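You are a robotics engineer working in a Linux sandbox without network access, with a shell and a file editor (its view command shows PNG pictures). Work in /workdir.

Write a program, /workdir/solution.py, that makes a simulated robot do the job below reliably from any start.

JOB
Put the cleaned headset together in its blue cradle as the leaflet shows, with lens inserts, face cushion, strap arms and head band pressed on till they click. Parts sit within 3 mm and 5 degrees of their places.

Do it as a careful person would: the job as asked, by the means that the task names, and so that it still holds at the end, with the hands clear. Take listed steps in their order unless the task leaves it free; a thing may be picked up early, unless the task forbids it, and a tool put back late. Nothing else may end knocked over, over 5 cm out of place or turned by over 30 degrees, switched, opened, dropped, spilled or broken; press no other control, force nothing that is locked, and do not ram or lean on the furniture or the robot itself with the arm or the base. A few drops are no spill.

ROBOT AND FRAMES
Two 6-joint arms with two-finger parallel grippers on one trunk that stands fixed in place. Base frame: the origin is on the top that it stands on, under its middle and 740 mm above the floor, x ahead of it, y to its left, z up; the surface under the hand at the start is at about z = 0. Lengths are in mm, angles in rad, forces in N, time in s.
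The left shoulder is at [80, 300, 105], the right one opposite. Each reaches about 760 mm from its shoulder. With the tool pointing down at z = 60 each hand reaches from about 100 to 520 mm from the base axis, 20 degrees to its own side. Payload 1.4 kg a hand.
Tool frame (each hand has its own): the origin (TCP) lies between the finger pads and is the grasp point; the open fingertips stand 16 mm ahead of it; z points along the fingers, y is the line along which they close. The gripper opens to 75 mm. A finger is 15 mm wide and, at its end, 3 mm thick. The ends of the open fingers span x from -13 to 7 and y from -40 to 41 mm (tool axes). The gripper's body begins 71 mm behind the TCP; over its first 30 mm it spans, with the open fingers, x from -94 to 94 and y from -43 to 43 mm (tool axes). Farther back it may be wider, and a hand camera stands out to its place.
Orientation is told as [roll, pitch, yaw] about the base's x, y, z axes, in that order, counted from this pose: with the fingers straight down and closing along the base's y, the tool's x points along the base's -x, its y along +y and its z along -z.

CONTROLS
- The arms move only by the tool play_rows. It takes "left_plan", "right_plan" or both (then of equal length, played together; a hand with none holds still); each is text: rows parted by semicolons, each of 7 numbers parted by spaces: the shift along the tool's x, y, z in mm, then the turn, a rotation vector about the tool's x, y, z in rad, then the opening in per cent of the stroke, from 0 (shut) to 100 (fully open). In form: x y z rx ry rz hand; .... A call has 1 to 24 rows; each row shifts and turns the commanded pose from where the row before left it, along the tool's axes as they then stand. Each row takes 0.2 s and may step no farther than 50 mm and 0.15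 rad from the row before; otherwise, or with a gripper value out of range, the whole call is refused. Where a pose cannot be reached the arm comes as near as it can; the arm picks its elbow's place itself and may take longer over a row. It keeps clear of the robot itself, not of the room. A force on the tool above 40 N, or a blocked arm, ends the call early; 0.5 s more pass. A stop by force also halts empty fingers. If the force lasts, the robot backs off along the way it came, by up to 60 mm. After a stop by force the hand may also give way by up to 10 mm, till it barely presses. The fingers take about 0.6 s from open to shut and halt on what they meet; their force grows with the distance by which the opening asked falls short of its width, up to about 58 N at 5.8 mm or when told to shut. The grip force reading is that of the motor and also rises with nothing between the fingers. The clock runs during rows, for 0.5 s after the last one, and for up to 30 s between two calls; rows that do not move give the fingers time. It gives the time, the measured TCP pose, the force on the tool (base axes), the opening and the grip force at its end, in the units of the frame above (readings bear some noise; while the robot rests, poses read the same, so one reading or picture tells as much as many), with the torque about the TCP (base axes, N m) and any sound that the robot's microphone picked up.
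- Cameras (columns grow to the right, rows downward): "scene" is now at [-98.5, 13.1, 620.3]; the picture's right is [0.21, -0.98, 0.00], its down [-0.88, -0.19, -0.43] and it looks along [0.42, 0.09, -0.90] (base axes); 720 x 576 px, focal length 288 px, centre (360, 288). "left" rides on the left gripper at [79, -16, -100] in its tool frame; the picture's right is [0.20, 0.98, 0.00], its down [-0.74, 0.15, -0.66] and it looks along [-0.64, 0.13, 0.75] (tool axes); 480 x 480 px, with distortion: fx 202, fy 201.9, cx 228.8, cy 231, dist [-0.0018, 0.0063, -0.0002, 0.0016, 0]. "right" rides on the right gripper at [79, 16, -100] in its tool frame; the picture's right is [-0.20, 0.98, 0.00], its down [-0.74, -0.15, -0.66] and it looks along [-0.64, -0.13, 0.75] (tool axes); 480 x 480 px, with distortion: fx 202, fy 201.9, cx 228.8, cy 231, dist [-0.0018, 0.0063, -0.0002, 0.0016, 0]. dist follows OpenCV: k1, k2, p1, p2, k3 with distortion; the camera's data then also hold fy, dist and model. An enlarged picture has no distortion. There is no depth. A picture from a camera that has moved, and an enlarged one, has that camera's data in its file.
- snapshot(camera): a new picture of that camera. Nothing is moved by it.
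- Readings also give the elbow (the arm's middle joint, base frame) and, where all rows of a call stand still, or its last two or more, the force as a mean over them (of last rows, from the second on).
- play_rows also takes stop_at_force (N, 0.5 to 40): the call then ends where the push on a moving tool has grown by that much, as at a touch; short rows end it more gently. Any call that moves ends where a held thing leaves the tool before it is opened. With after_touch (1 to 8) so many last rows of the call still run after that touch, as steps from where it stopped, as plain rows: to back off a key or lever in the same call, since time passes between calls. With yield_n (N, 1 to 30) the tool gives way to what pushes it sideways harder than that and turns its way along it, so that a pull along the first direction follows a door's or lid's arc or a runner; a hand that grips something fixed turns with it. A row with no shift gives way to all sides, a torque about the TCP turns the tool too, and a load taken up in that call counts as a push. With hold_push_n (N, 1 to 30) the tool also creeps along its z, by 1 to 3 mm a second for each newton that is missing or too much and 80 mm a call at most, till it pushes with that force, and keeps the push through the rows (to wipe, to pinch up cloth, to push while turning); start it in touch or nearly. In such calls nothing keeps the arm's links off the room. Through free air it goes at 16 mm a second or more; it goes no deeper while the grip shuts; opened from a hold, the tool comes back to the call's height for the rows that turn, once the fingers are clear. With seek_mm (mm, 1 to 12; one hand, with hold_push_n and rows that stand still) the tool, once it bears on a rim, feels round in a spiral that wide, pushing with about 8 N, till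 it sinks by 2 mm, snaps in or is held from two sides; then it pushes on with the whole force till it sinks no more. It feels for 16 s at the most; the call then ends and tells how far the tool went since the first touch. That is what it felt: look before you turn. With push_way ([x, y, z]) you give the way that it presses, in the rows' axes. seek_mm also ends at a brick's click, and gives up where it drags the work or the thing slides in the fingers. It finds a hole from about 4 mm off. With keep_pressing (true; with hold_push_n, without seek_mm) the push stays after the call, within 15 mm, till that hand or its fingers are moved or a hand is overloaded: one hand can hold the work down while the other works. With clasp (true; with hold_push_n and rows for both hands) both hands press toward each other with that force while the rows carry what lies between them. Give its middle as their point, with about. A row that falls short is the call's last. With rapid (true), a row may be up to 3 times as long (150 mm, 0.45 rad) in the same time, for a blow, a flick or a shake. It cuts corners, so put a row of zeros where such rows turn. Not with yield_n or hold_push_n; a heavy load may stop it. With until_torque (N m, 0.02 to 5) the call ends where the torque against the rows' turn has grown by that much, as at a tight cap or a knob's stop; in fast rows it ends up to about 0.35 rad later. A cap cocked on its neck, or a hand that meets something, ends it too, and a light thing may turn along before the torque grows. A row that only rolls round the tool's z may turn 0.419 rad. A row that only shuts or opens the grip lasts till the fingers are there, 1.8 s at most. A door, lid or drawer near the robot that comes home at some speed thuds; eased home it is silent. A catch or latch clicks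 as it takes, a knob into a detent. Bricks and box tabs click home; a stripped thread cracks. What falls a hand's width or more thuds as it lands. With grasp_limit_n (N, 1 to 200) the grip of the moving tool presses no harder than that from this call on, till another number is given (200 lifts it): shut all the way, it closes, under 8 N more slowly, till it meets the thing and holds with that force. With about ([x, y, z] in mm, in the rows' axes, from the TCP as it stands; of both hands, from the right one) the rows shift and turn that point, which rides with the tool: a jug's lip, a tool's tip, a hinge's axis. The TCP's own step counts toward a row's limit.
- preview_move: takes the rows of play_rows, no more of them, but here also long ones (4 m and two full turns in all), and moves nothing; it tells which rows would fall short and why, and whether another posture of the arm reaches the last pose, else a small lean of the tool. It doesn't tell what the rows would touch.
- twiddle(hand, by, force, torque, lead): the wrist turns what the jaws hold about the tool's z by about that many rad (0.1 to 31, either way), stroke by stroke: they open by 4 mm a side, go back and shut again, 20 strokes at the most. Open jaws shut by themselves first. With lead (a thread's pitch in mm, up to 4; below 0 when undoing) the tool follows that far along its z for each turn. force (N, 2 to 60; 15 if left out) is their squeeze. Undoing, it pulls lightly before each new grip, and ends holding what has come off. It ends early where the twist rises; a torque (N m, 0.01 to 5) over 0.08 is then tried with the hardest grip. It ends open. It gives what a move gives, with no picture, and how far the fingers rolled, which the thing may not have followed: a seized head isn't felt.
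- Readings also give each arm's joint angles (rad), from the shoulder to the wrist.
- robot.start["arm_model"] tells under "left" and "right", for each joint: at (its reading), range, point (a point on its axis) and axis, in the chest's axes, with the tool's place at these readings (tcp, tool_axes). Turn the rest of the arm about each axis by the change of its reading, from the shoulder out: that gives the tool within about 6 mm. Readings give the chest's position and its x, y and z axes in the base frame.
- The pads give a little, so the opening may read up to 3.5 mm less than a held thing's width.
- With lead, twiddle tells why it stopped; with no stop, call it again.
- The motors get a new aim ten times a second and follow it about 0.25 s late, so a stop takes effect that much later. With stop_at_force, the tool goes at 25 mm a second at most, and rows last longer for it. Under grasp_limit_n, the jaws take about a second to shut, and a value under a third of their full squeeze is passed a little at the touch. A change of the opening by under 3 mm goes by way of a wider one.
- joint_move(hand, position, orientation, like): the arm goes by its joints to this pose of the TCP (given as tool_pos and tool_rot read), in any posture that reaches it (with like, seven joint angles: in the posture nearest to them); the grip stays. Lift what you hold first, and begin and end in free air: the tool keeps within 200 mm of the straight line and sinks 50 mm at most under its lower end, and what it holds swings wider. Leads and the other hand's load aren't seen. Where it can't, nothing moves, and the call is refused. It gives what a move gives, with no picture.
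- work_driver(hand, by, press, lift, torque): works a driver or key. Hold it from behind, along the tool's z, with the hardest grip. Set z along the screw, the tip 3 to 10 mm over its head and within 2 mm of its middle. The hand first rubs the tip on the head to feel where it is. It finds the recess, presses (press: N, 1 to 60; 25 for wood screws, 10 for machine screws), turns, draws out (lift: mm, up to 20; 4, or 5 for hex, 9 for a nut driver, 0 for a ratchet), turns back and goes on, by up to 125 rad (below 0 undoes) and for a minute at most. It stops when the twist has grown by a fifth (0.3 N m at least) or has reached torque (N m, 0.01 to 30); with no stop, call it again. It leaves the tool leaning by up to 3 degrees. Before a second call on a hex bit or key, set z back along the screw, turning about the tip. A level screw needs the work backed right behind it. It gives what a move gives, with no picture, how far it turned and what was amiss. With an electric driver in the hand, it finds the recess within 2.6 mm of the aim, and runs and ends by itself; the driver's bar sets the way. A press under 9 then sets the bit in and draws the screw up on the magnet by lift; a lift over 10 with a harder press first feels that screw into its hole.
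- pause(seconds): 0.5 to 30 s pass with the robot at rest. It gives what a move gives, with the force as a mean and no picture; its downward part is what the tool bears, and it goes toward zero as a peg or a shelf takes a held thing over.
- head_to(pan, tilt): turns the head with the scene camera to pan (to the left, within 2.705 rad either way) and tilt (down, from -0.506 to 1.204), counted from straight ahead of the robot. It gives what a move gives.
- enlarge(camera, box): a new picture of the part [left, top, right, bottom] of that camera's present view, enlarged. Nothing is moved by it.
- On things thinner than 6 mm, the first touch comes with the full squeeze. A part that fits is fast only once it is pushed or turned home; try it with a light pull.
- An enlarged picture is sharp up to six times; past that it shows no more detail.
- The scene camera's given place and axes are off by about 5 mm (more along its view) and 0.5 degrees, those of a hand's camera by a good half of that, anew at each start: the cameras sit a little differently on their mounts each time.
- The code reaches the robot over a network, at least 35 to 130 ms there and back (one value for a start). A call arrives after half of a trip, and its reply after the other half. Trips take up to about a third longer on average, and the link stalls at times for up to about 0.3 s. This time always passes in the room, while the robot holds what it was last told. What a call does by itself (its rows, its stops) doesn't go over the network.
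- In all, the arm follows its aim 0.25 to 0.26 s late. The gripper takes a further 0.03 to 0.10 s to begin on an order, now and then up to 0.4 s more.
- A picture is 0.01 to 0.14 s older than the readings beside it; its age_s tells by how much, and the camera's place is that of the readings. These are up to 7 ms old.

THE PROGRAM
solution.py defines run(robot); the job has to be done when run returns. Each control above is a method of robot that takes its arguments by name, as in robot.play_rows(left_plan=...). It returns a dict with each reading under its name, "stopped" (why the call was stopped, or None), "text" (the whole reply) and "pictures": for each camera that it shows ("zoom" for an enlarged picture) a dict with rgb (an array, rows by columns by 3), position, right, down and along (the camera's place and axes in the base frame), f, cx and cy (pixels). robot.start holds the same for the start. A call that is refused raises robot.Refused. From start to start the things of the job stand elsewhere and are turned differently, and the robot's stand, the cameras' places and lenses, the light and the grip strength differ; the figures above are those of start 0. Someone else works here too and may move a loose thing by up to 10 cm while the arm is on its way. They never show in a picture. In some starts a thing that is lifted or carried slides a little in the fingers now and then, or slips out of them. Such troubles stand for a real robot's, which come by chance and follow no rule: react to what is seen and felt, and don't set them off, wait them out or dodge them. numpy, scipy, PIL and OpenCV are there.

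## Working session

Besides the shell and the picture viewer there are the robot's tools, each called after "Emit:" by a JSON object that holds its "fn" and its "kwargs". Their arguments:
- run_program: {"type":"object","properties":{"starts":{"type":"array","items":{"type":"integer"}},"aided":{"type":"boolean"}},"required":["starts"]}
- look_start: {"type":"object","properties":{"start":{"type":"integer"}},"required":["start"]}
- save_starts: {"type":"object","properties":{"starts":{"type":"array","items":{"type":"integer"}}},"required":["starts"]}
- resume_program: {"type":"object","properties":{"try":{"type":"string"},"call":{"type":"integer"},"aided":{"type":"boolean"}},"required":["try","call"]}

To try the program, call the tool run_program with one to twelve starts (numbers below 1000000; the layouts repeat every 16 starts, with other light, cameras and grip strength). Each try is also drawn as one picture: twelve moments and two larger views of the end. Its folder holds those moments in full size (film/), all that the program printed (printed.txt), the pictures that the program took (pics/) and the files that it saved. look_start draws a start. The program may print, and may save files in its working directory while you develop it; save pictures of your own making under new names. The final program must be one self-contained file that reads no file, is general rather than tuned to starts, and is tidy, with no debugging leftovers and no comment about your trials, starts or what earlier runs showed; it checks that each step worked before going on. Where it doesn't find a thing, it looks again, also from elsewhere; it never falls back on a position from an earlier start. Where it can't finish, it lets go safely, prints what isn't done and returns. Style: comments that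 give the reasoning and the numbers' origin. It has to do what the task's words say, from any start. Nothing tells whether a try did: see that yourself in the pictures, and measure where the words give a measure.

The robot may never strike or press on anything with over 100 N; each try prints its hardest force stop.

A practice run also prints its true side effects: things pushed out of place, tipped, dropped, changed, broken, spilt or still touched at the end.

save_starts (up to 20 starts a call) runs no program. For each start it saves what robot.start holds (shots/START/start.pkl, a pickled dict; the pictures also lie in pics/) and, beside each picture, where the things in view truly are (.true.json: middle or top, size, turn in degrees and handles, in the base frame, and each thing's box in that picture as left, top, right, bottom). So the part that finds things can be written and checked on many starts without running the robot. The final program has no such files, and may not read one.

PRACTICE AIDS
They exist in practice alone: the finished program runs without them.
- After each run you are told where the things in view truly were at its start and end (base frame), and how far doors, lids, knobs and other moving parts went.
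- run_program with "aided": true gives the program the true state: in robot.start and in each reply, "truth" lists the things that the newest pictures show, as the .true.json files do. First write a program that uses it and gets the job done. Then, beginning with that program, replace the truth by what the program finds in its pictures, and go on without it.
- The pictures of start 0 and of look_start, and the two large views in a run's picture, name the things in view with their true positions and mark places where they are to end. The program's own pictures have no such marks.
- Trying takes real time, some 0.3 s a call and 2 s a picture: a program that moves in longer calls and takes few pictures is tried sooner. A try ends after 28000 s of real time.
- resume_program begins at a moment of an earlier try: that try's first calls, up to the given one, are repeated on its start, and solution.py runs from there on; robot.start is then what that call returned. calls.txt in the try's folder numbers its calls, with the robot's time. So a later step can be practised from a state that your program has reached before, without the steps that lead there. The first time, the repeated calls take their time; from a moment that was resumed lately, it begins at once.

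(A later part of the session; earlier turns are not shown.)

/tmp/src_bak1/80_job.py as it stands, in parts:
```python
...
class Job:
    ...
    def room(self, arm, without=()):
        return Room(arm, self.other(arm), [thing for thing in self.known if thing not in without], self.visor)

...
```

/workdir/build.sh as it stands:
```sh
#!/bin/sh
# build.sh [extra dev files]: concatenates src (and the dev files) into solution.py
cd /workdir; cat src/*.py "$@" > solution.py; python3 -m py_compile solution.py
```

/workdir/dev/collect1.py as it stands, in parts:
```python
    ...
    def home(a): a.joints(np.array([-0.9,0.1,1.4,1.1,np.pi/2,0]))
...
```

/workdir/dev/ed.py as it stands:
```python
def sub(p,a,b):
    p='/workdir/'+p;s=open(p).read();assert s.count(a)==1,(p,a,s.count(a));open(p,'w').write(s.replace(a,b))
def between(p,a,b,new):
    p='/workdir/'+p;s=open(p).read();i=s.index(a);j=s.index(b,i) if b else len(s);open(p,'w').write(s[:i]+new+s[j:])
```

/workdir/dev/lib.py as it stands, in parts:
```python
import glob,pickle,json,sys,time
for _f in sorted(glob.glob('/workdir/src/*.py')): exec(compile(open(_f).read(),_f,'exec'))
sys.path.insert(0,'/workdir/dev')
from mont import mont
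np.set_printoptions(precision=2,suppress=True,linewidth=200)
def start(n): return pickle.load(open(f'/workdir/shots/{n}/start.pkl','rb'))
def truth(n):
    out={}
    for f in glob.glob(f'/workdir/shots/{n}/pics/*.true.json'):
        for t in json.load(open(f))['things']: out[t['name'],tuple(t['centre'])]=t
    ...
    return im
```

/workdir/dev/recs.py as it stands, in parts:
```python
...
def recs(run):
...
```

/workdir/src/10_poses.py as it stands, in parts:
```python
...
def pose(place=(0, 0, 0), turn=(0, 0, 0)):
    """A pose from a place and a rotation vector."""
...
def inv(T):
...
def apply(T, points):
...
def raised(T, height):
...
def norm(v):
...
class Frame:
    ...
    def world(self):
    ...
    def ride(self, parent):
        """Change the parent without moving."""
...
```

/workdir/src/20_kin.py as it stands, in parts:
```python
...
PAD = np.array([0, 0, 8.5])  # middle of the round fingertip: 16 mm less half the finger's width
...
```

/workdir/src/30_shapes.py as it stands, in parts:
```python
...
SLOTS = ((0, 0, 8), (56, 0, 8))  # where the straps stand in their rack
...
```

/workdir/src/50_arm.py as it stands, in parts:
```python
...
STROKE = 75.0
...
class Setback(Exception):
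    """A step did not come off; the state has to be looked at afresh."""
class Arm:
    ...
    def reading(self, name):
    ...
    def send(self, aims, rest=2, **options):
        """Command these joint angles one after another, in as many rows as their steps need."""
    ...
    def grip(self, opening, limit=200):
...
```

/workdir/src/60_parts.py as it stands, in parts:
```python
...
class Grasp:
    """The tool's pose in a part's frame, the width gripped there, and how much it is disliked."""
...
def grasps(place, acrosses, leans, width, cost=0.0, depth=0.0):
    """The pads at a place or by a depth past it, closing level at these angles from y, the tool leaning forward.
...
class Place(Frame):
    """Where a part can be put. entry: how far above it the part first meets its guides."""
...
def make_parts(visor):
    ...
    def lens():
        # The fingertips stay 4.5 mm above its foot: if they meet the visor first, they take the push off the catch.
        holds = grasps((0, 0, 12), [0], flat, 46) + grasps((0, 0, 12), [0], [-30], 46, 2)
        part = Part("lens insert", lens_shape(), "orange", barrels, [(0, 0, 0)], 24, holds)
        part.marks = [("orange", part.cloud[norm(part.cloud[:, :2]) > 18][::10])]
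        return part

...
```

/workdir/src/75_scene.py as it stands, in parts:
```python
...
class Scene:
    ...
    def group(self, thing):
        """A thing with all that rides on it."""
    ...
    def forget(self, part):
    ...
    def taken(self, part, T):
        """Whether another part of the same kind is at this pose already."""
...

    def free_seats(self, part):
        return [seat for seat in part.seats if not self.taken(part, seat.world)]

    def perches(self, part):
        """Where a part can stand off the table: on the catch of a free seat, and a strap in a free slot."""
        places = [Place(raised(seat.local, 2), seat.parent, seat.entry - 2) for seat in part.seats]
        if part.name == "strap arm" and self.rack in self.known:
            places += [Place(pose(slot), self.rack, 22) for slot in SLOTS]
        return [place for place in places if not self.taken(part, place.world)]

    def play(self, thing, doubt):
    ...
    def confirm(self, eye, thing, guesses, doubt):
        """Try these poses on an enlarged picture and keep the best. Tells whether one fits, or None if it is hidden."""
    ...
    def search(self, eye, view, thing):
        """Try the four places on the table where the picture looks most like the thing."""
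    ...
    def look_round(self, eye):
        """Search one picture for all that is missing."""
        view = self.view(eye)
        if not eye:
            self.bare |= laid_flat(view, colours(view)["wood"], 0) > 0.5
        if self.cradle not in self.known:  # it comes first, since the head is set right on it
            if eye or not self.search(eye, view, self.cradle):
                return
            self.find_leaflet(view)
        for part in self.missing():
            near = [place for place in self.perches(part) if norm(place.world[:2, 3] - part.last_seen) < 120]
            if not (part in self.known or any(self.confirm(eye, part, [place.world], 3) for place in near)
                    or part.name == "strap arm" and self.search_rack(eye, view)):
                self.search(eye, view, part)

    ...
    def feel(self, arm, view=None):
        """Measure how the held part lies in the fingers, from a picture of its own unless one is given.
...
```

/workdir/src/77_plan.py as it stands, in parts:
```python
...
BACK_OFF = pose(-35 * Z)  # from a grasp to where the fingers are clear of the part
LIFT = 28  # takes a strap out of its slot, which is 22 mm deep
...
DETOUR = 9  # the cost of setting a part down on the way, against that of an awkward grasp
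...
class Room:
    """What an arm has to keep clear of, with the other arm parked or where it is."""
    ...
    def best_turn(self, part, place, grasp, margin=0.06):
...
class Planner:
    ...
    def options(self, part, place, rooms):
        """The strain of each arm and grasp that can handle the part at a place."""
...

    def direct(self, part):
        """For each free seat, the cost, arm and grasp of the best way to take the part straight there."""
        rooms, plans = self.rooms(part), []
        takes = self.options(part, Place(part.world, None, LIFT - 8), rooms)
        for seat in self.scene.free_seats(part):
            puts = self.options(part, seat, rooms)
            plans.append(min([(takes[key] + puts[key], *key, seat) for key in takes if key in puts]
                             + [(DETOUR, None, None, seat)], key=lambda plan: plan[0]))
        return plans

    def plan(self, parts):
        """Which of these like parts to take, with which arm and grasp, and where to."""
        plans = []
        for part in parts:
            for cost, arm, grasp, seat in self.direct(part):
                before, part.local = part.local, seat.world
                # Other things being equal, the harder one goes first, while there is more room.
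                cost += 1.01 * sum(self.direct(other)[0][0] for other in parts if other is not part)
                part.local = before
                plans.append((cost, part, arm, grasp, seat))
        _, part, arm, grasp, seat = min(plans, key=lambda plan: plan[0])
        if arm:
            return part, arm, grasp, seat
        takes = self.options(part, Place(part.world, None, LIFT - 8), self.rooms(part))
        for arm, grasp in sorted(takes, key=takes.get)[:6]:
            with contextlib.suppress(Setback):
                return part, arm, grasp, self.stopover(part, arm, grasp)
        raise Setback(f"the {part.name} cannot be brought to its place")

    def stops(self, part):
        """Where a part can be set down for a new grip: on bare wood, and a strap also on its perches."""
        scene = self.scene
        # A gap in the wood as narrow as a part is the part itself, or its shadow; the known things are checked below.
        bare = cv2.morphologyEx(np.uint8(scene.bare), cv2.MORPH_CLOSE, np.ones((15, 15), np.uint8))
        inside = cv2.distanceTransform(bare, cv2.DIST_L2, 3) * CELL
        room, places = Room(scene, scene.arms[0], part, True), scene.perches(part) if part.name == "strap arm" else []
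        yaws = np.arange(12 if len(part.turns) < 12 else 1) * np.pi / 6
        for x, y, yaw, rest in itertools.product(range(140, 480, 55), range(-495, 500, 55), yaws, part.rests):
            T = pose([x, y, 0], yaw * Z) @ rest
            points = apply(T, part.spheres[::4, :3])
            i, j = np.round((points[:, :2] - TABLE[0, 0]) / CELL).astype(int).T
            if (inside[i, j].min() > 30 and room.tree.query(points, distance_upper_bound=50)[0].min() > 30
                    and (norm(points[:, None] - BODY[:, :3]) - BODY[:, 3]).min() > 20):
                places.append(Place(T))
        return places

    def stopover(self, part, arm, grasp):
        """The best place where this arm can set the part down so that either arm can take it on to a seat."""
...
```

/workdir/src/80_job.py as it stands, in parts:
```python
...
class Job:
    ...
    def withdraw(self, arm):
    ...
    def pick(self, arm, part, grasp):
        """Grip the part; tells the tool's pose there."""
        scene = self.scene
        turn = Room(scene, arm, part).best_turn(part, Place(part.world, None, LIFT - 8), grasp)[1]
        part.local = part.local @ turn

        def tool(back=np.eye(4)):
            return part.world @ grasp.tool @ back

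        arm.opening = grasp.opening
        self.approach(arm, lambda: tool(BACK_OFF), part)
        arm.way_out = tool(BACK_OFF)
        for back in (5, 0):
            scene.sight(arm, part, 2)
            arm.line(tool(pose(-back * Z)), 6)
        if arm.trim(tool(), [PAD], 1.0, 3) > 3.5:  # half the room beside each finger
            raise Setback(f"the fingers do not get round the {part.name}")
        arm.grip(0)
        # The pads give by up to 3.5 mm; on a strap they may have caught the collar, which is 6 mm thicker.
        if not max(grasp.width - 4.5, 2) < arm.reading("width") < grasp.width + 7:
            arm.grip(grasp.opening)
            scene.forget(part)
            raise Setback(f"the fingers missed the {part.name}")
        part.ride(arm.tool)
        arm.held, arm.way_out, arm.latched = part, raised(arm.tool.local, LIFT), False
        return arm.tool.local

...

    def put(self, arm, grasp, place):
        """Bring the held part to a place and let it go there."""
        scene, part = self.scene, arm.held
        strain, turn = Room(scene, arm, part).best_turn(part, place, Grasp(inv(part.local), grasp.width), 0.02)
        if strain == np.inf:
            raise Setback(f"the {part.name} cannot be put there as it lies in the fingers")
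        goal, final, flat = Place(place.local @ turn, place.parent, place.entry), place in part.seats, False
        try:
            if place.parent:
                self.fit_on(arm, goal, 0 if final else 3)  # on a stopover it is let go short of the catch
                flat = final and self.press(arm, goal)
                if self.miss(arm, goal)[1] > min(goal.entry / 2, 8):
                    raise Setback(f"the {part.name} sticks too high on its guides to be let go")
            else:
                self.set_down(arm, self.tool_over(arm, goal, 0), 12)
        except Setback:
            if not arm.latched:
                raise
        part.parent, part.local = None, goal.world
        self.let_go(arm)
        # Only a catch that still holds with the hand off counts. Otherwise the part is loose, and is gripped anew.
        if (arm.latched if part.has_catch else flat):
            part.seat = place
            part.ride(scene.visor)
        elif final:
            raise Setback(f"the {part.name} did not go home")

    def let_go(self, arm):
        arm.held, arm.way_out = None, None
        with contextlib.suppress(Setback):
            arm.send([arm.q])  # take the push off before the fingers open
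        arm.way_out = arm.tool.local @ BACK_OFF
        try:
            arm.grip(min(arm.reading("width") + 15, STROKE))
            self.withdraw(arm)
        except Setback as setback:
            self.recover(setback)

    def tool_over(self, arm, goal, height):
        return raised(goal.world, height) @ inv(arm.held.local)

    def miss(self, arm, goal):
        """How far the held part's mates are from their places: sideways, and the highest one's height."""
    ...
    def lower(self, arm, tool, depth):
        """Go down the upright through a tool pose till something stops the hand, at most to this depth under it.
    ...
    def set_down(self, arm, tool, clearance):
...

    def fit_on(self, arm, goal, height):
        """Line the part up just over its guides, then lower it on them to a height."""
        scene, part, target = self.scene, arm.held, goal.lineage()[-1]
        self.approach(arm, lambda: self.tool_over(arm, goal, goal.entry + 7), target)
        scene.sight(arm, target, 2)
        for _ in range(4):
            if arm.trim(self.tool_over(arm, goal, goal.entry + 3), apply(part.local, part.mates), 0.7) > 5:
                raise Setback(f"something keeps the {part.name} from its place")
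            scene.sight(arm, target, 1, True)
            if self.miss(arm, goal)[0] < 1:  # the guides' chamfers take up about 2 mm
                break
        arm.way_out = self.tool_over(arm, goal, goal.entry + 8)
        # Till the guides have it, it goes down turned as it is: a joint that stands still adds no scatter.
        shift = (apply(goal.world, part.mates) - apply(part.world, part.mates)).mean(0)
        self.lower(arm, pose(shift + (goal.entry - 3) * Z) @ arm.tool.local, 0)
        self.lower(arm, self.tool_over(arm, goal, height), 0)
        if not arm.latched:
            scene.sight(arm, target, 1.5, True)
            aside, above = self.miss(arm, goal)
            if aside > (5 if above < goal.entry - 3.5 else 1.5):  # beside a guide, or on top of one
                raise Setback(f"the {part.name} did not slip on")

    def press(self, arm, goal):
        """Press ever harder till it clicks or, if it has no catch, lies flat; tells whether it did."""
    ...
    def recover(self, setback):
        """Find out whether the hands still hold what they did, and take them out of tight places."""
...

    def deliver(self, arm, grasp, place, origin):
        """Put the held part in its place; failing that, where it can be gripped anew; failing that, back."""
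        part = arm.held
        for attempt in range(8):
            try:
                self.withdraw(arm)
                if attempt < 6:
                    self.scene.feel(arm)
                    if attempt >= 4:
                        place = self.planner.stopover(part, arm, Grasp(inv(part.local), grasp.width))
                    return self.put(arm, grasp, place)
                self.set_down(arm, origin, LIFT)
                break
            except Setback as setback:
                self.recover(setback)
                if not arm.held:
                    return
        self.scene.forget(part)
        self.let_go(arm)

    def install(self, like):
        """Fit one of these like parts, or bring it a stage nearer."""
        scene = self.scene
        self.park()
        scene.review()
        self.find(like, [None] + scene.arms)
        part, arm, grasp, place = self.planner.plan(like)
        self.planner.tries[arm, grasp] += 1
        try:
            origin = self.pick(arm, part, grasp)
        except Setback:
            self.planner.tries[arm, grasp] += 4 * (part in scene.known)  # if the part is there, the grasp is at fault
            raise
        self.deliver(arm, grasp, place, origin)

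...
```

```bash
cd /workdir && cat > /tmp/a.py <<'E'
exec(open('/workdir/dev/recs.py').read())
import re
rows=[]
for d in sorted(glob.glob('/workdir/runs/01[568]_*')+glob.glob('/workdir/runs/02[34]_*')):
    if not glob.glob(d+'/log.txt'): continue
    L=open(d+'/log.txt').read().split('\n')
    try: R={r['n']:r for r in recs(d.split('/')[-1]+'/../'+d.split('/')[-1])}
    except Exception as e: continue
    cur=None;last=None
    for i,l in enumerate(L):
        if l.startswith('=='): cur=l
        m=re.match(r'  sight \[(\d+)',l)
        if m: last=int(m.group(1))
        if l.startswith(' press') and 'lens' in cur and last in R:
            r=R[last];k=[k for k,p in r['parent'].items() if p in('left','right') and k[0]=='p']
            if not k: continue
            T=inv(r['local'][k[0]]);pad=apply(T,PAD)[2];lean=np.degrees(np.arcsin(-T[2,0]))
            F=float(re.search(r'F \[.*, (.*)\]',l).group(1))
            rows.append((round(lean/15)*15,pad,F,'FAIL' in l,'pop' in ' '.join(L[i+1:i+3]),d[-11:]))
for ln in sorted({r[0] for r in rows}):
    print('lean',ln,' '.join('%.1f:%.0f'%r[1:3]+'FAIL'*r[3]+'POP'*r[4] for r in sorted(rows) if r[0]==ln))
E
python3 /tmp/a.py
```

```text
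lean -15 11.2:8 11.3:5 11.4:1 11.7:1 11.8:6 14.1:4
lean 0 8.5:5FAIL 8.7:6 8.8:2FAIL 8.8:5 8.8:9 8.8:3 8.9:7 8.9:6 8.9:5 9.1:4 9.1:5 9.1:12POP 9.1:3 9.2:18POP 9.2:4 9.3:7 9.3:8 9.3:7 9.3:4 9.3:2 9.4:8 9.4:5 9.5:3 9.5:5 9.5:4 9.5:3 9.5:3 9.6:5 9.6:4 9.6:5 9.6:9POP 9.6:4 9.7:4 9.7:8 9.7:21POP 9.7:25POP 9.8:8 9.8:9 9.8:5 9.9:3 9.9:8 10.0:2 10.0:2POP 10.1:6 10.1:9 10.2:6 10.4:6 10.4:4 10.4:8 10.4:3 10.6:7 10.6:3 10.6:2 10.7:6 10.8:2 10.8:5 10.8:4 10.9:7 10.9:3 10.9:8 11.0:8 11.1:8 11.1:6 11.2:3 11.2:5 11.3:3 11.5:8 11.5:6 11.6:4 11.6:2 11.7:4 11.8:2 11.8:9 11.8:2 11.8:8 12.3:4 12.3:5 12.3:2 12.4:4 12.4:5 12.5:2 12.6:4 12.6:4 12.6:10
lean 15 10.1:21POP 10.2:7 10.3:3 10.4:20POP 10.4:6 10.7:18POP 10.7:6 10.9:8 10.9:3 11.0:4 11.2:8 11.2:11 11.9:5 12.6:4
lean 30 12.4:10
```

```bash
cd /workdir && cat dev/ed.py; rm -rf /tmp/src_bak5; cp -r src /tmp/src_bak5; cat > /tmp/e.py <<'E'
import sys; sys.path.insert(0,'/workdir/dev')
from ed import *
sub('60_parts','''        # The fingertips stay 4.5 mm above its foot: if they meet the visor first, they take the push off the catch.
        holds = grasps((0, 0, 12), [0], flat, 46) + grasps((0, 0, 12), [0], [-30], 46, 2)
''','''        # The fingertips stay 4.5 mm above its foot: if they meet the visor first, they take the push off the catch.
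        # Their corners reach lower as the tool leans.
        holds = [hold for lean in flat + (-30,)
                 for hold in grasps((0, 0, 12 + abs(lean) / 12), [0], [lean], 46, 2 * (lean == -30))]
''')
sub('75_scene','''    def free_seats(self, part):
        return [seat for seat in part.seats if not self.taken(part, seat.world)]

    def perches(self, part):
        """Where a part can stand off the table: on the catch of a free seat, and a strap in a free slot."""
        places = [Place(raised(seat.local, 2), seat.parent, seat.entry - 2) for seat in part.seats]
        if part.name == "strap arm" and self.rack in self.known:
            places += [Place(pose(slot), self.rack, 22) for slot in SLOTS]
        return [place for place in places if not self.taken(part, place.world)]
''','''    def seats_under(self, part):
        """The seat, if any, on whose guides a loose part stands."""
        mates = apply(part.world, part.mates)
        return [seat for seat in part.seats
                if min(norm(mates - apply(seat.world @ turn, part.mates)).max() for turn in part.turns) < 5]

    def free_seats(self, part):
        return self.seats_under(part) or [seat for seat in part.seats if not self.taken(part, seat.world)]

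    def free_slots(self, part):
        slots = SLOTS if part.name == "strap arm" and self.rack in self.known else []
        return [place for place in (Place(pose(slot), self.rack, 22) for slot in slots) if not self.taken(part, place.world)]

    def perches(self, part):
        """The poses in which a loose part can stand off the table: on the catch of a free seat, or in a free slot."""
        return ([raised(seat.world, 1) for seat in part.seats if not self.taken(part, seat.world)]
                + [slot.world for slot in self.free_slots(part)])
''')
sub('75_scene','''            near = [place for place in self.perches(part) if norm(place.world[:2, 3] - part.last_seen) < 120]
            if not (part in self.known or any(self.confirm(eye, part, [place.world], 3) for place in near)
''','''            near = [T for T in self.perches(part) if norm(T[:2, 3] - part.last_seen) < 120]
            if not (part in self.known or any(self.confirm(eye, part, [T], 3) for T in near)
''')
between('77_plan','    def direct(self, part):','    def stops(self, part):','''    def direct(self, part):
        """The cost, arm, grasp and seat of the best way straight to each free seat; with no arm, of a detour."""
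        rooms, plans = self.rooms(part), []
        takes = self.options(part, Place(part.world, None, LIFT - 8), rooms)
        for seat in self.scene.free_seats(part):
            puts = self.options(part, seat, rooms)
            ways = [(takes[key] + puts[key], *key, seat) for key in takes if key in puts]
            plans += sorted(ways, key=lambda way: way[0])[:1] + [(DETOUR, None, None, seat)]
        return plans

    def plan(self, parts):
        """Which of these like parts to take, with which arm and grasp, and where to."""
        plans, stuck = [], []
        for part in parts:
            before, ways, later = part.local, self.direct(part), {}
            for seat in self.scene.free_seats(part):
                part.local = seat.world
                later[seat] = sum(min(way[0] for way in self.direct(other)) for other in parts if other is not part)
                part.local = before
            # Other things being equal, the harder one goes first, while there is more room.
            plans += [(cost + 1.01 * later[seat], part, arm, grasp, seat) for cost, arm, grasp, seat in ways]
        for _, part, arm, grasp, seat in sorted(plans, key=lambda plan: plan[0]):
            if arm:
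                return part, arm, grasp, seat
            if part not in stuck and not self.scene.seats_under(part):
                stuck.append(part)
                takes = self.options(part, Place(part.world, None, LIFT - 8), self.rooms(part))
                for arm, grasp in sorted(takes, key=takes.get)[:6]:
                    with contextlib.suppress(Setback):
                        return part, arm, grasp, self.stopover(part, arm, grasp)
        raise Setback(f"the {parts[0].name} cannot be brought to its place")

''')
sub('77_plan','on bare wood, and a strap also on its perches.','on bare wood, and a strap also in the rack.')
sub('77_plan','scene.perches(part) if part.name == "strap arm" else []','scene.free_slots(part)')
sub('80_job','''        arm.opening = grasp.opening
''','''        arm.opening, arm.latched = grasp.opening, False
''')
sub('80_job','''        arm.held, arm.way_out, arm.latched = part, raised(arm.tool.local, LIFT), False
''','''        arm.held, arm.way_out = part, raised(arm.tool.local, LIFT)
''')
between('80_job','    def put(self, arm, grasp, place):','    def tool_over(','''    def put(self, arm, grasp, place):
        """Bring the held part to a place, and if that is its seat press it home."""
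        part = arm.held
        strain, turn = Room(self.scene, arm, part).best_turn(part, place, Grasp(inv(part.local), grasp.width), 0.02)
        if strain == np.inf:
            raise Setback(f"the {part.name} cannot be put there as it lies in the fingers")
        goal = Place(place.local @ turn, place.parent, place.entry)
        if not place.parent:
            return self.set_down(arm, self.tool_over(arm, goal, 0), 12)
        self.fit_on(arm, goal)
        if place in part.seats:
            self.press(arm, goal)
        if self.miss(arm, goal)[1] > min(goal.entry / 2, 8):
            raise Setback(f"the {part.name} sticks too high on its guides to be let go")

    def leave(self, arm, place):
        """Let the held part go at its place, if it has one, and note whether it is home."""
        part = arm.held
        flat = place in part.seats and self.miss(arm, place)[1] < 1.5
        if place:
            part.parent, part.local = None, place.world
        else:
            self.scene.forget(part)
        arm.held, arm.way_out = None, None
        with contextlib.suppress(Setback):
            arm.send([arm.q])  # take the push off before the fingers open
        arm.way_out = arm.tool.local @ BACK_OFF
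        try:
            arm.grip(min(arm.reading("width") + 15, STROKE))
            self.withdraw(arm)
        except Setback as setback:
            self.recover(setback)
        if place in part.seats:
            # Only a catch that still holds with the hand off counts. Otherwise the part is loose, and is gripped anew.
            if not (arm.latched if part.has_catch else flat):
                raise Setback(f"the {part.name} did not go home")
            part.seat = place
            part.ride(self.scene.visor)

''')
sub('80_job','''    def fit_on(self, arm, goal, height):
        """Line the part up just over its guides, then lower it on them to a height."""''','''    def fit_on(self, arm, goal):
        """Line the part up just over its guides, then lower it on them."""''')
sub('80_job','self.lower(arm, self.tool_over(arm, goal, height), 0)','self.lower(arm, self.tool_over(arm, goal, 0), 0)')
between('80_job','    def deliver(','    def install(','''    def deliver(self, arm, grasp, place, origin):
        """Put the held part in its place; failing that, where it can be gripped anew; failing that, back."""
        part = arm.held
        for attempt in range(8):
            try:
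                if attempt == 0 and self.scene.seats_under(part) and self.press(arm, place):
                    break  # it had been left loose on its seat
                self.withdraw(arm)
                if attempt < 6:
                    self.scene.feel(arm)
                    if attempt >= 4:
                        place = self.planner.stopover(part, arm, Grasp(inv(part.local), grasp.width))
                    self.put(arm, grasp, place)
                else:
                    place = None
                    self.set_down(arm, origin, LIFT)
                break
            except Setback as setback:
                if arm.latched:  # lifted now, it would take the visor with it
                    break
                self.recover(setback)
                if not arm.held:
                    return
        self.leave(arm, place)

''')
E
python3 /tmp/e.py && ./build.sh && python3 -c "import solution"
```

```text
def sub(p,a,b):
    p='/workdir/'+p;s=open(p).read();assert s.count(a)==1,(p,a,s.count(a));open(p,'w').write(s.replace(a,b))
def between(p,a,b,new):
    p='/workdir/'+p;s=open(p).read();i=s.index(a);j=s.index(b,i) if b else len(s);open(p,'w').write(s[:i]+new+s[j:])Traceback (most recent call last):
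  File "/tmp/e.py", line 3, in <module>
    sub('60_parts','''        # The fingertips stay 4.5 mm above its foot: if they meet the visor first, they take the push off the catch.
    ~~~^^^^^^^^^^^^^^^^^^^^^^^^^^^^^^^^^^^^^^^^^^^^^^^^^^^^^^^^^^^^^^^^^^^^^^^^^^^^^^^^^^^^^^^^^^^^^^^^^^^^^^^^^^^^^^^^^^^^^^^^^^^^^^^^^^^
            holds = grasps((0, 0, 12), [0], flat, 46) + grasps((0, 0, 12), [0], [-30], 46, 2)
            ^^^^^^^^^^^^^^^^^^^^^^^^^^^^^^^^^^^^^^^^^^^^^^^^^^^^^^^^^^^^^^^^^^^^^^^^^^^^^^^^^
    ...<3 lines>...
                     for hold in grasps((0, 0, 12 + abs(lean) / 12), [0], [lean], 46, 2 * (lean == -30))]
                     ^^^^^^^^^^^^^^^^^^^^^^^^^^^^^^^^^^^^^^^^^^^^^^^^^^^^^^^^^^^^^^^^^^^^^^^^^^^^^^^^^^^^
    ''')
    ^^^^
  File "/workdir/dev/ed.py", line 2, in sub
    p='/workdir/'+p;s=open(p).read();assert s.count(a)==1,(p,a,s.count(a));open(p,'w').write(s.replace(a,b))
                      ~~~~^^^
FileNotFoundError: [Errno 2] No such file or directory: '/workdir/60_parts'
```

View /workdir/runs/024_start2/film.png

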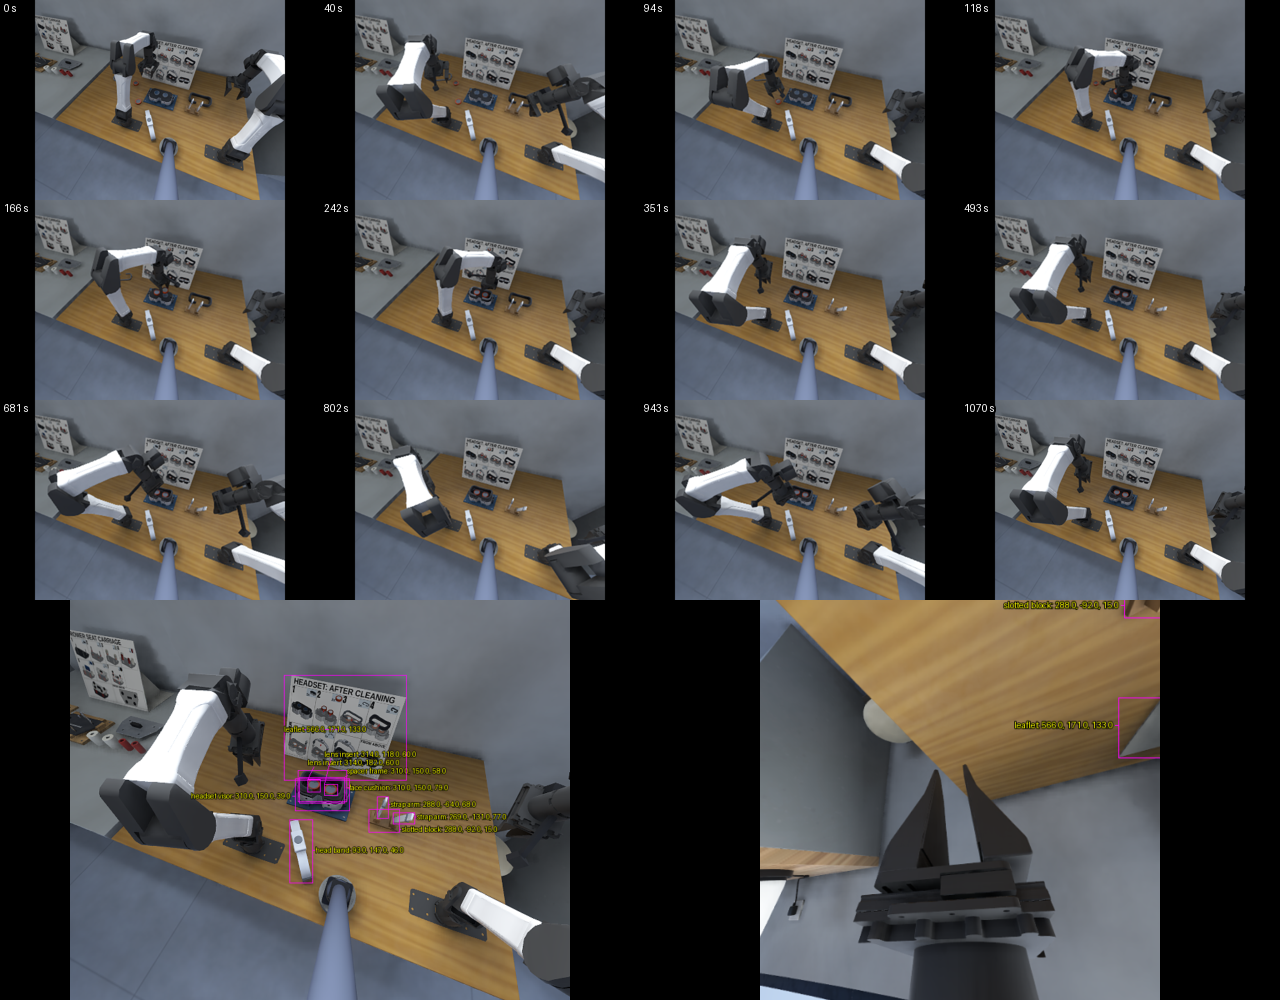

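```bash
cd /workdir && cat > dev/ed.py <<'E'
import os
def _p(p): return '/workdir/'+p if os.path.exists('/workdir/'+p) else f'/workdir/src/{p}.py'
def sub(p,a,b):
    p=_p(p);s=open(p).read();assert s.count(a)==1,(p,a,s.count(a));open(p,'w').write(s.replace(a,b))
def between(p,a,b,new):
    p=_p(p);s=open(p).read();i=s.index(a);j=s.index(b,i) if b else len(s);open(p,'w').write(s[:i]+new+s[j:])
E
python3 /tmp/e.py && ./build.sh && python3 -c "import solution"; for s in 2 4 6 13; do echo "== $s"; grep -A14 "^DROP strap" runs/024_start$s/log.txt | cut -c1-150; done
```

```text
== 2
DROP strap arm [ 291. -118.  146.]
 fit_on FAIL off [184.5 -24.3 128.7   6.1   5.5  -3. ] F [-0.3, -1.4, -6.1] clicks False t 344.1
the held thing left the tool
  confirm [83] head head band True [96] [ 97.1 153.   -0.1  34.6] from guess 0
  confirm [84] head strap arm True [99] [291.2 -57.6   9.6 -92.1] from guess 1
 look_round head for ['strap arm']
  confirm [85] head strap arm False [3] [ 289.9 -114.7    7.9  -93.2] from guess 0
  confirm [86] head slotted block False [4, 13, 14, 11, 4, 3, 3, 7, 4, 4, 2, 5] [ 312.  -156.     0.    47.9] from guess 0
  confirm [87] head slotted block False [12, 10, 7, 5, 0, 20, 25, 28, 9, 7, 3, 6] [24.  48.   0.  71.8] from guess 0
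  confirm [88] head slotted block False [10, 11, 10, 16, 17, 13, 18, 68, 10, 7, 10, 11] [ 268.  -128.     0.  -120.5] from guess 0
  confirm [89] head slotted block False [2, 2, 2, 3, 4, 1, 2, 2, 3, 4, 3, 1] [ 216.  -424.     0.    47.9] from guess 0
  confirm [90] head strap arm False [29, 35] [ 347.9 -467.4    2.9  127.6] from guess 0
  confirm [91] head strap arm False [42, 43] [ 363.4 -193.2    2.9   99.6] from guess 0
  confirm [92] head strap arm False [29, 37] [ 387.9 -467.4    2.9  127.6] from guess 0
  confirm [93] head strap arm False [30, 34] [ 299.3 -469.4    2.9  124.5] from guess 0
== 4
DROP strap arm [ 236. -102.  165.]
  >> 359.1 heard thud
 fit_on FAIL off [103.3 -68.4 137.1   8.7 -13.6 -21.1] F [0.4, -4.1, 1.8] clicks False t 360.7
the held thing left the tool
  confirm [94] head head band True [95] [ 400.  -263.8   -0.1  173.2] from guess 1
  confirm [95] head strap arm True [100] [ 246.4  -67.4    8.2 -115.9] from guess 2
 look_round head for ['strap arm']
  confirm [96] head strap arm False [13] [ 222.1 -115.9    8.  -116.5] from guess 0
  confirm [97] head slotted block False [3, 5, 0, 21, 35, 39, 23, 11, 4, 9, 18, 13] [44.   8.   0.  47.9] from guess 0
  confirm [98] head slotted block False [0, 1, 1, 2, 2, 1, 0, 2, 2, 4, 2, 1] [ 564.  -480.     0.    47.9] from guess 0
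  confirm [99] head slotted block False [11, 5, 7, 5, 4, 10, 25, 20, 10, 8, 5, 6] [12.  48.   0.  71.8] from guess 0
  confirm [100] head slotted block False [11, 11, 7, 2, 6, 2, 12, 14, 16, 14, 10, 14] [216.  -20.    0.   71.8] from guess 0
  confirm [101] head strap arm False [32, 38] [ 695.9 -523.4    2.9  127.6] from guess 0
  confirm [102] head strap arm False [3, 1] [ 652.2 -532.9    2.9  117.9] from guess 0
  confirm [103] head strap arm False [19, 21] [ 62.8 -29.    2.9  83.6] from guess 0
== 6
DROP strap arm [ 204. -102.  124.]
  >> 352.0 heard thud
 fit_on FAIL off [ 110.6 -114.1  103.3    4.   -11.8  -11.4] F [-0.1, -3.7, -1.0] clicks False t 353.7
the held thing left the tool
  confirm [93] head head band True [94] [ 375.2 -211.8   -0.    -7.6] from guess 1
  confirm [94] head strap arm True [90] [ 212.2  -42.7    8.4 -103. ] from guess 1
 look_round head for ['strap arm']
  confirm [95] head strap arm False [10] [ 200.6  -96.6    7.9 -102.7] from guess 0
  confirm [96] head slotted block False [17, 14, 12, 12, 13, 15, 83, 11, 4, 3, 10, 9] [228.  -68.    0.   71.8] from guess 0
  confirm [97] head slotted block False [4, 7, 13, 18, 28, 20, 13, 1, 3, 8, 11, 7] [48.  -8.   0.  47.9] from guess 0
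  confirm [98] head slotted block False [3, 0, 1, 2, 7, 11, 37, 21, 3, 2, 6, 4] [36.  40.   0.  71.8] from guess 0
  confirm [99] head slotted block False [11, 10, 12, 15, 85, 18, 19, 20, 16, 18, 36, 13] [188.  -64.    0.  143.7] from guess 0
  confirm [100] head strap arm False [20, 17] [295.9 -79.4   2.9 127.6] from guess 0
  confirm [101] head strap arm False [12, 5] [ 342.3  -57.7    2.9 -121.7] from guess 0
  confirm [102] head strap arm False [12, 9] [ 54.3  71.2   2.9 -63.1] from guess 0
== 13
DROP strap arm [ 228. -115.  152.]
  >> 417.7 heard thud
 fit_on FAIL off [349.2 -22.7 145.5   6.1 -17.5 -10.3] F [3.2, -4.3, 2.7] clicks False t 419.3
the held thing left the tool
  confirm [105] head head band True [94] [398.8 -81.1   0.1  -2.9] from guess 0
  confirm [106] head strap arm True [93] [ 245.2  -57.7    8.4 -100.7] from guess 2
 look_round head for ['strap arm']
  confirm [107] head strap arm False [8] [ 234.7 -110.7    8.  -101.1] from guess 0
  confirm [108] head slotted block False [11, 14, 10, 15, 19, 12, 12, 5, 6, 6, 8, 7] [272.  -96.    0.   71.8] from guess 0
  confirm [109] head slotted block False [14, 12, 13, 11, 13, 16, 19, 15, 17, 23, 15, 19] [232.  -88.    0.   95.8] from guess 0
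  confirm [110] head slotted block False [3, 3, 5, 2, 2, 1, 2, 4, 6, 3, 1, 1] [ 200.  -452.     0.   -96.6] from guess 0
  confirm [111] head slotted block False [3, 3, 2, 1, 9, 0, 9, 8, 2, 4, 4, 0] [ 148.  -392.     0.    47.9] from guess 0
  confirm [112] head strap arm False [37, 45] [ 303.9 -469.5    2.9 -128. ] from guess 0
  confirm [113] head strap arm False [35, 38] [ 343.9 -469.5    2.9 -128. ] from guess 0
  confirm [114] head strap arm False [28, 33] [ 535.9 -479.4    2.9  127.6] from guess 0
```

```bash
cd /workdir && for d in runs/01[568]_* runs/02[34]_*; do [ -f $d/log.txt ] && awk -v d=$(basename $d) '/^== /{p=$2" "$3} /stopped stopped/{sub(/; the comm.*/,""); print d,p,$0} /thud/{print d,p,$0}' $d/log.txt; done | cut -c1-170; echo; ls -d runs/01[568]_* runs/02[34]_* | wc -l; python3 dev/slides.py 2>&1 | tail -25
```

```text
015_start16 head band   >> 544.6 stopped stopped in row 14 (right hand): the held thing left the tool
015_start16 head band   >> 544.6 heard thud
016_start32 head band   >> 642.6 stopped stopped in row 7 (right hand): the held thing left the tool
018_start18 spacer frame   >> 200.9 stopped stopped in row 14 (left hand): the held thing left the tool
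024_start12 head band   >> 537.8 heard thud
024_start13 strap arm   >> 417.7 heard thud
024_start4 strap arm   >> 359.1 heard thud
024_start5 head band   >> 728.5 heard thud
024_start6 strap arm   >> 352.0 heard thud
024_start7 lens insert   >> 234.4 stopped stopped in row 1 (right hand): the held thing left the tool

54
```

```bash
cd /workdir && awk '/^DROP strap/{p=1} p' runs/024_start4/log.txt | grep -v "False\|hidden" | cut -c1-150 | head -40; awk '/^DROP strap/{p=1} p' runs/024_start5/log.txt | grep "^==\|^[a-z]" | cut -c1-150 | head; sed -n 1,141p src/30_shapes.py
```

```text
DROP strap arm [ 236. -102.  165.]
  >> 359.1 heard thud
the held thing left the tool
  confirm [94] head head band True [95] [ 400.  -263.8   -0.1  173.2] from guess 1
  confirm [95] head strap arm True [100] [ 246.4  -67.4    8.2 -115.9] from guess 2
 look_round head for ['strap arm']
 look_round left for ['strap arm']
 look_round right for ['strap arm']
  confirm [110] right strap arm True [71, 44] [ 332.7 -257.6    2.9   -1. ] from guess 9
the strap arm cannot be brought to its place
  confirm [111] head head band True [96] [ 400.  -263.7   -0.1  173.2] from guess 0
  confirm [112] head strap arm True [99] [ 245.6  -67.4    8.2 -115.7] from guess 1
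 look_round head for ['strap arm']
 look_round left for ['strap arm']
 look_round right for ['strap arm']
  confirm [127] right strap arm True [69, 47] [ 336.5 -258.3    2.9   -1.2] from guess 7
the strap arm cannot be brought to its place
  confirm [128] head head band True [94] [ 400.  -263.7   -0.1  173.2] from guess 0
  confirm [129] head strap arm True [98] [ 245.   -67.3    8.1 -115.7] from guess 1
 look_round head for ['strap arm']
 look_round left for ['strap arm']
 look_round right for ['strap arm']
 look_round head for ['strap arm']
 look_round left for ['strap arm']
 look_round right for ['strap arm']
 look_round head for ['strap arm']
 look_round left for ['strap arm']
 look_round right for ['strap arm']
 look_round head for ['strap arm']
 look_round left for ['strap arm']
 look_round right for ['strap arm']
 look_round head for ['strap arm']
 look_round left for ['strap arm']
 look_round right for ['strap arm']
 look_round head for ['strap arm']
 look_round left for ['strap arm']
 look_round right for ['strap arm']
  confirm [212] right strap arm True [46, 65] [ 187.9 -131.4    2.9   51. ] from guess 122
the strap arm cannot be brought to its place
  confirm [213] head head band True [96] [ 400.  -263.8   -0.1  173.2] from guess 0
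the held thing left the tool
== strap arm [206.1  12.4 -51.8] right w 22 lean 28 seat [313.9 162.3  23.  -90.5] t 441.2 real 723
== strap arm [226.   43.3 -54.6] left w 6 lean 18 seat [315.3 345.5  23.3 -90.3] t 550.7 real 861
the strap arm sticks too high on its guides to be let go
== head band [ 431.7   12.  -107.3] left w 61.8 lean 36 seat [314.5 253.8 121.6 -90.5] t 702.4 real 1128
the held thing left the tool
== head band [451.5 -13.7 -82.6] left w 61.8 lean 28 STOP [415.   0.   0. 120.] t 738.4 real 1173
== head band [421.9   3.6 119.8] left w 61.8 lean 44 seat [314.5 253.8 121.6 -90.5] t 798.2 real 1232
# ---------------------------------------------------------------------------
# Shapes, as measured with the cameras. Each stands on z = 0 with its long
# side along x; the visor's nose notch and the rings' gaps face -y.
# ---------------------------------------------------------------------------

SHARP, SMOOTH, PLAIN = 2, 1, 0  # which edges of a solid show: creases too, its outline, none


def loft(rings, kind=SMOOTH):
    """A closed solid through rings of equally many points: vertices, triangles, kind."""
    rings = np.asarray(rings, float)
    count, n, _ = rings.shape
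    vertices = np.vstack([rings.reshape(-1, 3), rings[0].mean(0), rings[-1].mean(0)])
    i = np.arange(n)
    j = (i + 1) % n
    last = (count - 1) * n
    faces = [np.c_[j, i, np.full(n, count * n)], np.c_[i + last, j + last, np.full(n, count * n + 1)]]
    for a in range(0, last, n):
        faces += [np.c_[i + a, j + a, j + a + n], np.c_[i + a, j + a + n, i + a + n]]
    faces = np.vstack(faces)
    return vertices, faces if np.linalg.det(vertices[faces]).sum() > 0 else faces[:, ::-1], kind


def level(xy, z):
    return np.c_[xy, np.full(len(xy), float(z))]


def lathe(x, y, profile, n=28, kind=SMOOTH):
    """A round solid from (radius, z) pairs; the polygon is widened to the circle's mean radius."""
    a = np.arange(n) * 2 * np.pi / n
    circle = np.c_[np.cos(a), np.sin(a)] * (1 + (1 - np.cos(np.pi / n)) * 2 / 3)
    return loft([level(r * circle + [x, y], z) for r, z in profile], kind)


def disc(x, y, radius, z, n=28):
    """A round mark on a face: a glass, a hole, a screw head."""
    return lathe(x, y, [(radius, z + 0.05), (radius - 1, z + 0.1)], n)


def rounded(a, b, r, n):
    """The outline of a rectangle with half sides a, b and corners of radius r in n pieces."""
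    t = np.linspace(0, np.pi / 2, n + 1)
    return np.vstack([np.c_[sx * (a - r) + r * np.cos(t + u), sy * (b - r) + r * np.sin(t + u)]
                      for sx, sy, u in ((1, -1, -np.pi / 2), (1, 1, 0), (-1, 1, np.pi / 2), (-1, -1, np.pi))])


def box(x, y, a, b, z0, z1, fillet=0.0, kind=SMOOTH):
    if not fillet:
        return loft([level(np.array([[a, -b], [a, b], [-a, b], [-a, -b]]) + [x, y], z) for z in (z0, z1)], kind)
    near = 0.29 * fillet  # 1 - cos 45 degrees
    steps = [(fillet, z0), (near, z0 + near), (0, z0 + fillet), (0, z1 - fillet), (near, z1 - near), (fillet, z1)]
    return loft([level(rounded(a - d, b - d, max(fillet - d, 0.05), 2) + [x, y], z) for d, z in steps], kind)


def sweep(path, sections):
    """Rings from cross-sections (outward, z) along a level path."""
    d = np.diff(path, axis=0)
    d /= norm(d)[:, None]
    along = np.vstack([d[:1], d[1:] + d[:-1], d[-1:]])
    along /= norm(along)[:, None]
    return np.array([np.c_[p + np.outer(s[:, 0], [u[1], -u[0]]), s[:, 1]] for p, u, s in zip(path, along, sections)])


class Mesh:
    """Solids that can be drawn: which edges show from a camera, and what they hide."""

    def __init__(self, solids):
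        starts = np.cumsum([0] + [len(v) for v, _, _ in solids])
        self.vertices = np.vstack([v for v, _, _ in solids])
        self.faces = np.vstack([f + start for (_, f, _), start in zip(solids, starts)])
        corners = self.vertices[self.faces]
        cross = np.cross(corners[:, 1] - corners[:, 0], corners[:, 2] - corners[:, 0])
        self.areas = norm(cross) / 2
        self.normals = cross / (2 * self.areas[:, None] + 1e-12)
        # Each edge belongs to two faces, so sorting pairs them up.
        edges = np.sort(self.faces[:, [0, 1, 1, 2, 2, 0]].reshape(-1, 2), axis=1)
        order = np.lexsort(edges.T)
        pairs = (order // 3).reshape(-1, 2)
        kinds = np.concatenate([np.full(len(f), kind) for _, f, kind in solids])[pairs[:, 0]]
        flatness = (self.normals[pairs[:, 0]] * self.normals[pairs[:, 1]]).sum(1)
        keep = (flatness < 0.99999) & (kinds != PLAIN)
        self.edges, self.pairs = edges[order[::2]][keep], pairs[keep]
        self.creases = ((flatness < 0.5) & (kinds == SHARP))[keep]

    def surface(self, count):
        """Points strewn evenly over the faces."""
        rng = np.random.default_rng(0)
        total = np.cumsum(self.areas)
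        faces = self.faces[np.searchsorted(total, (np.arange(count) + 0.5) / count * total[-1])]
        return (self.vertices[faces] * rng.dirichlet(np.ones(3), count)[:, :, None]).sum(1)

    def facing(self, T):
        return ((inv(T)[:3, 3] - self.vertices[self.faces[:, 0]]) * self.normals).sum(1) > 0

    def nearness(self, T, rays):
        """1 / depth of the nearest face along each ray (x, y, 1), or 0. T is the pose in the camera."""
        corners = apply(T, self.vertices)[self.faces[self.facing(T)]]
        corners = corners[np.abs(np.linalg.det(corners)) > 1e-6]
        if not len(corners) or not len(rays):
            return np.zeros(len(rays))
        # A ray hits a triangle where it is a positive mix of the three corners.
        mix = np.linalg.inv(corners).astype(np.float32)
        rays = level(rays, 1).astype(np.float32)
        a, b, c = (rays @ mix[:, :, k].T for k in range(3))
        return np.where(np.minimum(np.minimum(a, b), c) >= 0, a + b + c, 0).max(1)

    def outline(self, T, spacing):
        """Points on the edges that face the camera, with their normals in the picture."""
        front = self.facing(T)[self.pairs]
        index = np.flatnonzero((front[:, 0] != front[:, 1]) | (front[:, 0] & self.creases))
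        ends = apply(T, self.vertices)[self.edges[index]]
        ahead = ends[:, :, 2].min(1) > 15
        index, ends = index[ahead], ends[ahead]
        span = np.diff(ends[:, :, :2] / ends[:, :, 2:], axis=1)[:, 0]
        length = np.minimum(norm(span), 3)
        total = np.cumsum(length)
        at = np.arange(spacing / 2, length.sum() - 1e-9, spacing)
        k = np.searchsorted(total, at)
        t = 1 - (total[k] - at) / length[k]
        t = t * ends[k, 0, 2] / (t * ends[k, 0, 2] + (1 - t) * ends[k, 1, 2])  # undo the perspective
        points = ends[k, 0] + t[:, None] * (ends[k, 1] - ends[k, 0])
        normals = span[k, ::-1] * [1, -1] / norm(span[k])[:, None]
        out = self.normals[self.pairs[index[k]]].sum(1) @ T[:3, :3].T
        inward = (normals * (out[:, :2] - out[:, 2:] * points[:, :2] / points[:, 2:])).sum(1) < 0
        normals[inward] *= -1
        return points, normals


PLATE, BARREL_TOP, PIN_TOP = 53.0, 61.0, 70.0  # heights on the visor, from the table
BARREL, PIN, SOCKET = (32.0, 4.0), 75.0, 91.5  # places on the visor, either side of its middle
SLOTS = ((0, 0, 8), (56, 0, 8))  # where the straps stand in their rack
BOTH = (-1, 1)


def cradle_shape():
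    solids = [box(0, 0, 115, 70, 0, 8, 1.5, SHARP)]
    for s, t in itertools.product(BOTH, BOTH):
        solids += [disc(s * 103, t * 58, 3.8, 9.2, 12), box(s * 40, t * 53.1, 12.7, 6.8, 6, 23.8, 1.5)]
    return Mesh(solids)
```

```bash
cd /workdir && sed -n 166,213p src/30_shapes.py; ls runs/024_start2/pics | wc -l; ls runs/024_start2/pics | sed -n 165,175p; python3 - <<'E'
import json,glob
f=sorted(glob.glob('/workdir/runs/024_start2/pics/*.json'))[85];print(f,open(f).read()[:600])
E
```

```text
def spacer_shape():
    path, wall, height = open_ring(), 3.83, 9.85
    solids = [loft(sweep(path, [np.array([[-wall, 0], [wall, 0], [wall, height], [-wall, height]])] * len(path)), SHARP)]
    for s in BOTH:
        solids += [lathe(s * PIN, 0, [(7.55, 0), (7.55, height + 0.02)], 16, SHARP), disc(s * PIN, 0, 3.3, height, 12)]
    return Mesh(solids)


def cushion_shape():
    def section(top):  # a hard base 8.1 mm high under a rounded pad of foam
        foam = top - 8.1
        half = np.array([[4.34, 0], [4.34, 8.1], [5.89, 8.4], [6.29, 8.1 + 0.27 * foam], [4.97, 8.1 + 0.92 * foam],
                         [2.64, 8.1 + 1.04 * foam]])
        return np.vstack([half, half[::-1] * [-1, 1]])

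    tops = [21.4, 25.4, 27.4, 29.4, 30.4, 31.3, 31.8, 30.9, 30.1, 27.9, 25.8, 22.4, 21.3]
    ring = loft(sweep(open_ring((35, 15, -15, -35)), [section(top) for top in tops + tops[::-1]]))
    return Mesh([ring] + [lathe(s * PIN, 0, [(7.36, 0), (7.36, 9)], 16) for s in BOTH])


def strap_shape():
    def blade(*steps):
        return loft([level(rounded(a, b, 0.8, 2), z) for a, b, z in steps])

    return Mesh([blade((2.1, 9, 0), (3, 11.1, 3), (3, 11.1, 92.5)), box(0, 0, 5.9, 13.9, 91.5, 98.6, 1.2),
                 blade((3, 11.1, 98.6), (3, 11.1, 117.5), (2.2, 9.3, 119.7))])


def band_shape():
    t = np.linspace(0, np.pi, 21)
    path = np.c_[91.7 * np.cos(t), 27.4 + 52.3 * np.sin(t)]
    arch = sweep(path, [np.array([[-1.8, -13.3], [1.8, -13.3], [1.8, 13.3], [-1.8, 13.3]])] * len(path))
    return Mesh([loft(arch[:, :, [0, 2, 1]]), box(0, 0, 30.9, 16.75, 70.85, 88.8, 3),
                 lathe(0, 0, [(11.95, 88.8), (11.95, 91.5)], 24)]
                + [box(s * SOCKET, 0, 6.5, 14.4, 0, 26.7) for s in BOTH])


def rack_shape():
    return Mesh([box(28, 0, 50, 25, 0, 8.2, kind=SHARP)] + [box(x, 0, 11.6, 19.5, 8.2, 30.3, kind=SHARP) for x, _, _ in SLOTS])


def leaflet_shape(margin=0):
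    """A board that leans back from its front edge at y = 0, with a margin in front and at the sides."""
    return Mesh([loft([[[x, -margin, 0], [x, 4, 0], [x, 141, 263], [x, 137 - margin, 265]]
                       for x in (-210 - margin, 210 + margin)])])


758
212_zoom.json
212_zoom.png
213_zoom.json
213_zoom.png
221_zoom.json
221_zoom.png
222_zoom.json
222_zoom.png
223_zoom.json
223_zoom.png
226_zoom.json
/workdir/runs/024_start2/pics/222_zoom.json {"position": [-91.6, 23.8, 629.7], "right": [0.3287, -0.9444, 0.0], "down": [-0.7881, -0.2743, -0.551], "along": [0.5204, 0.1811, -0.8345], "f": 1426.8, "cx": -210.0, "cy": 185.5, "age_s": 0.043}
```

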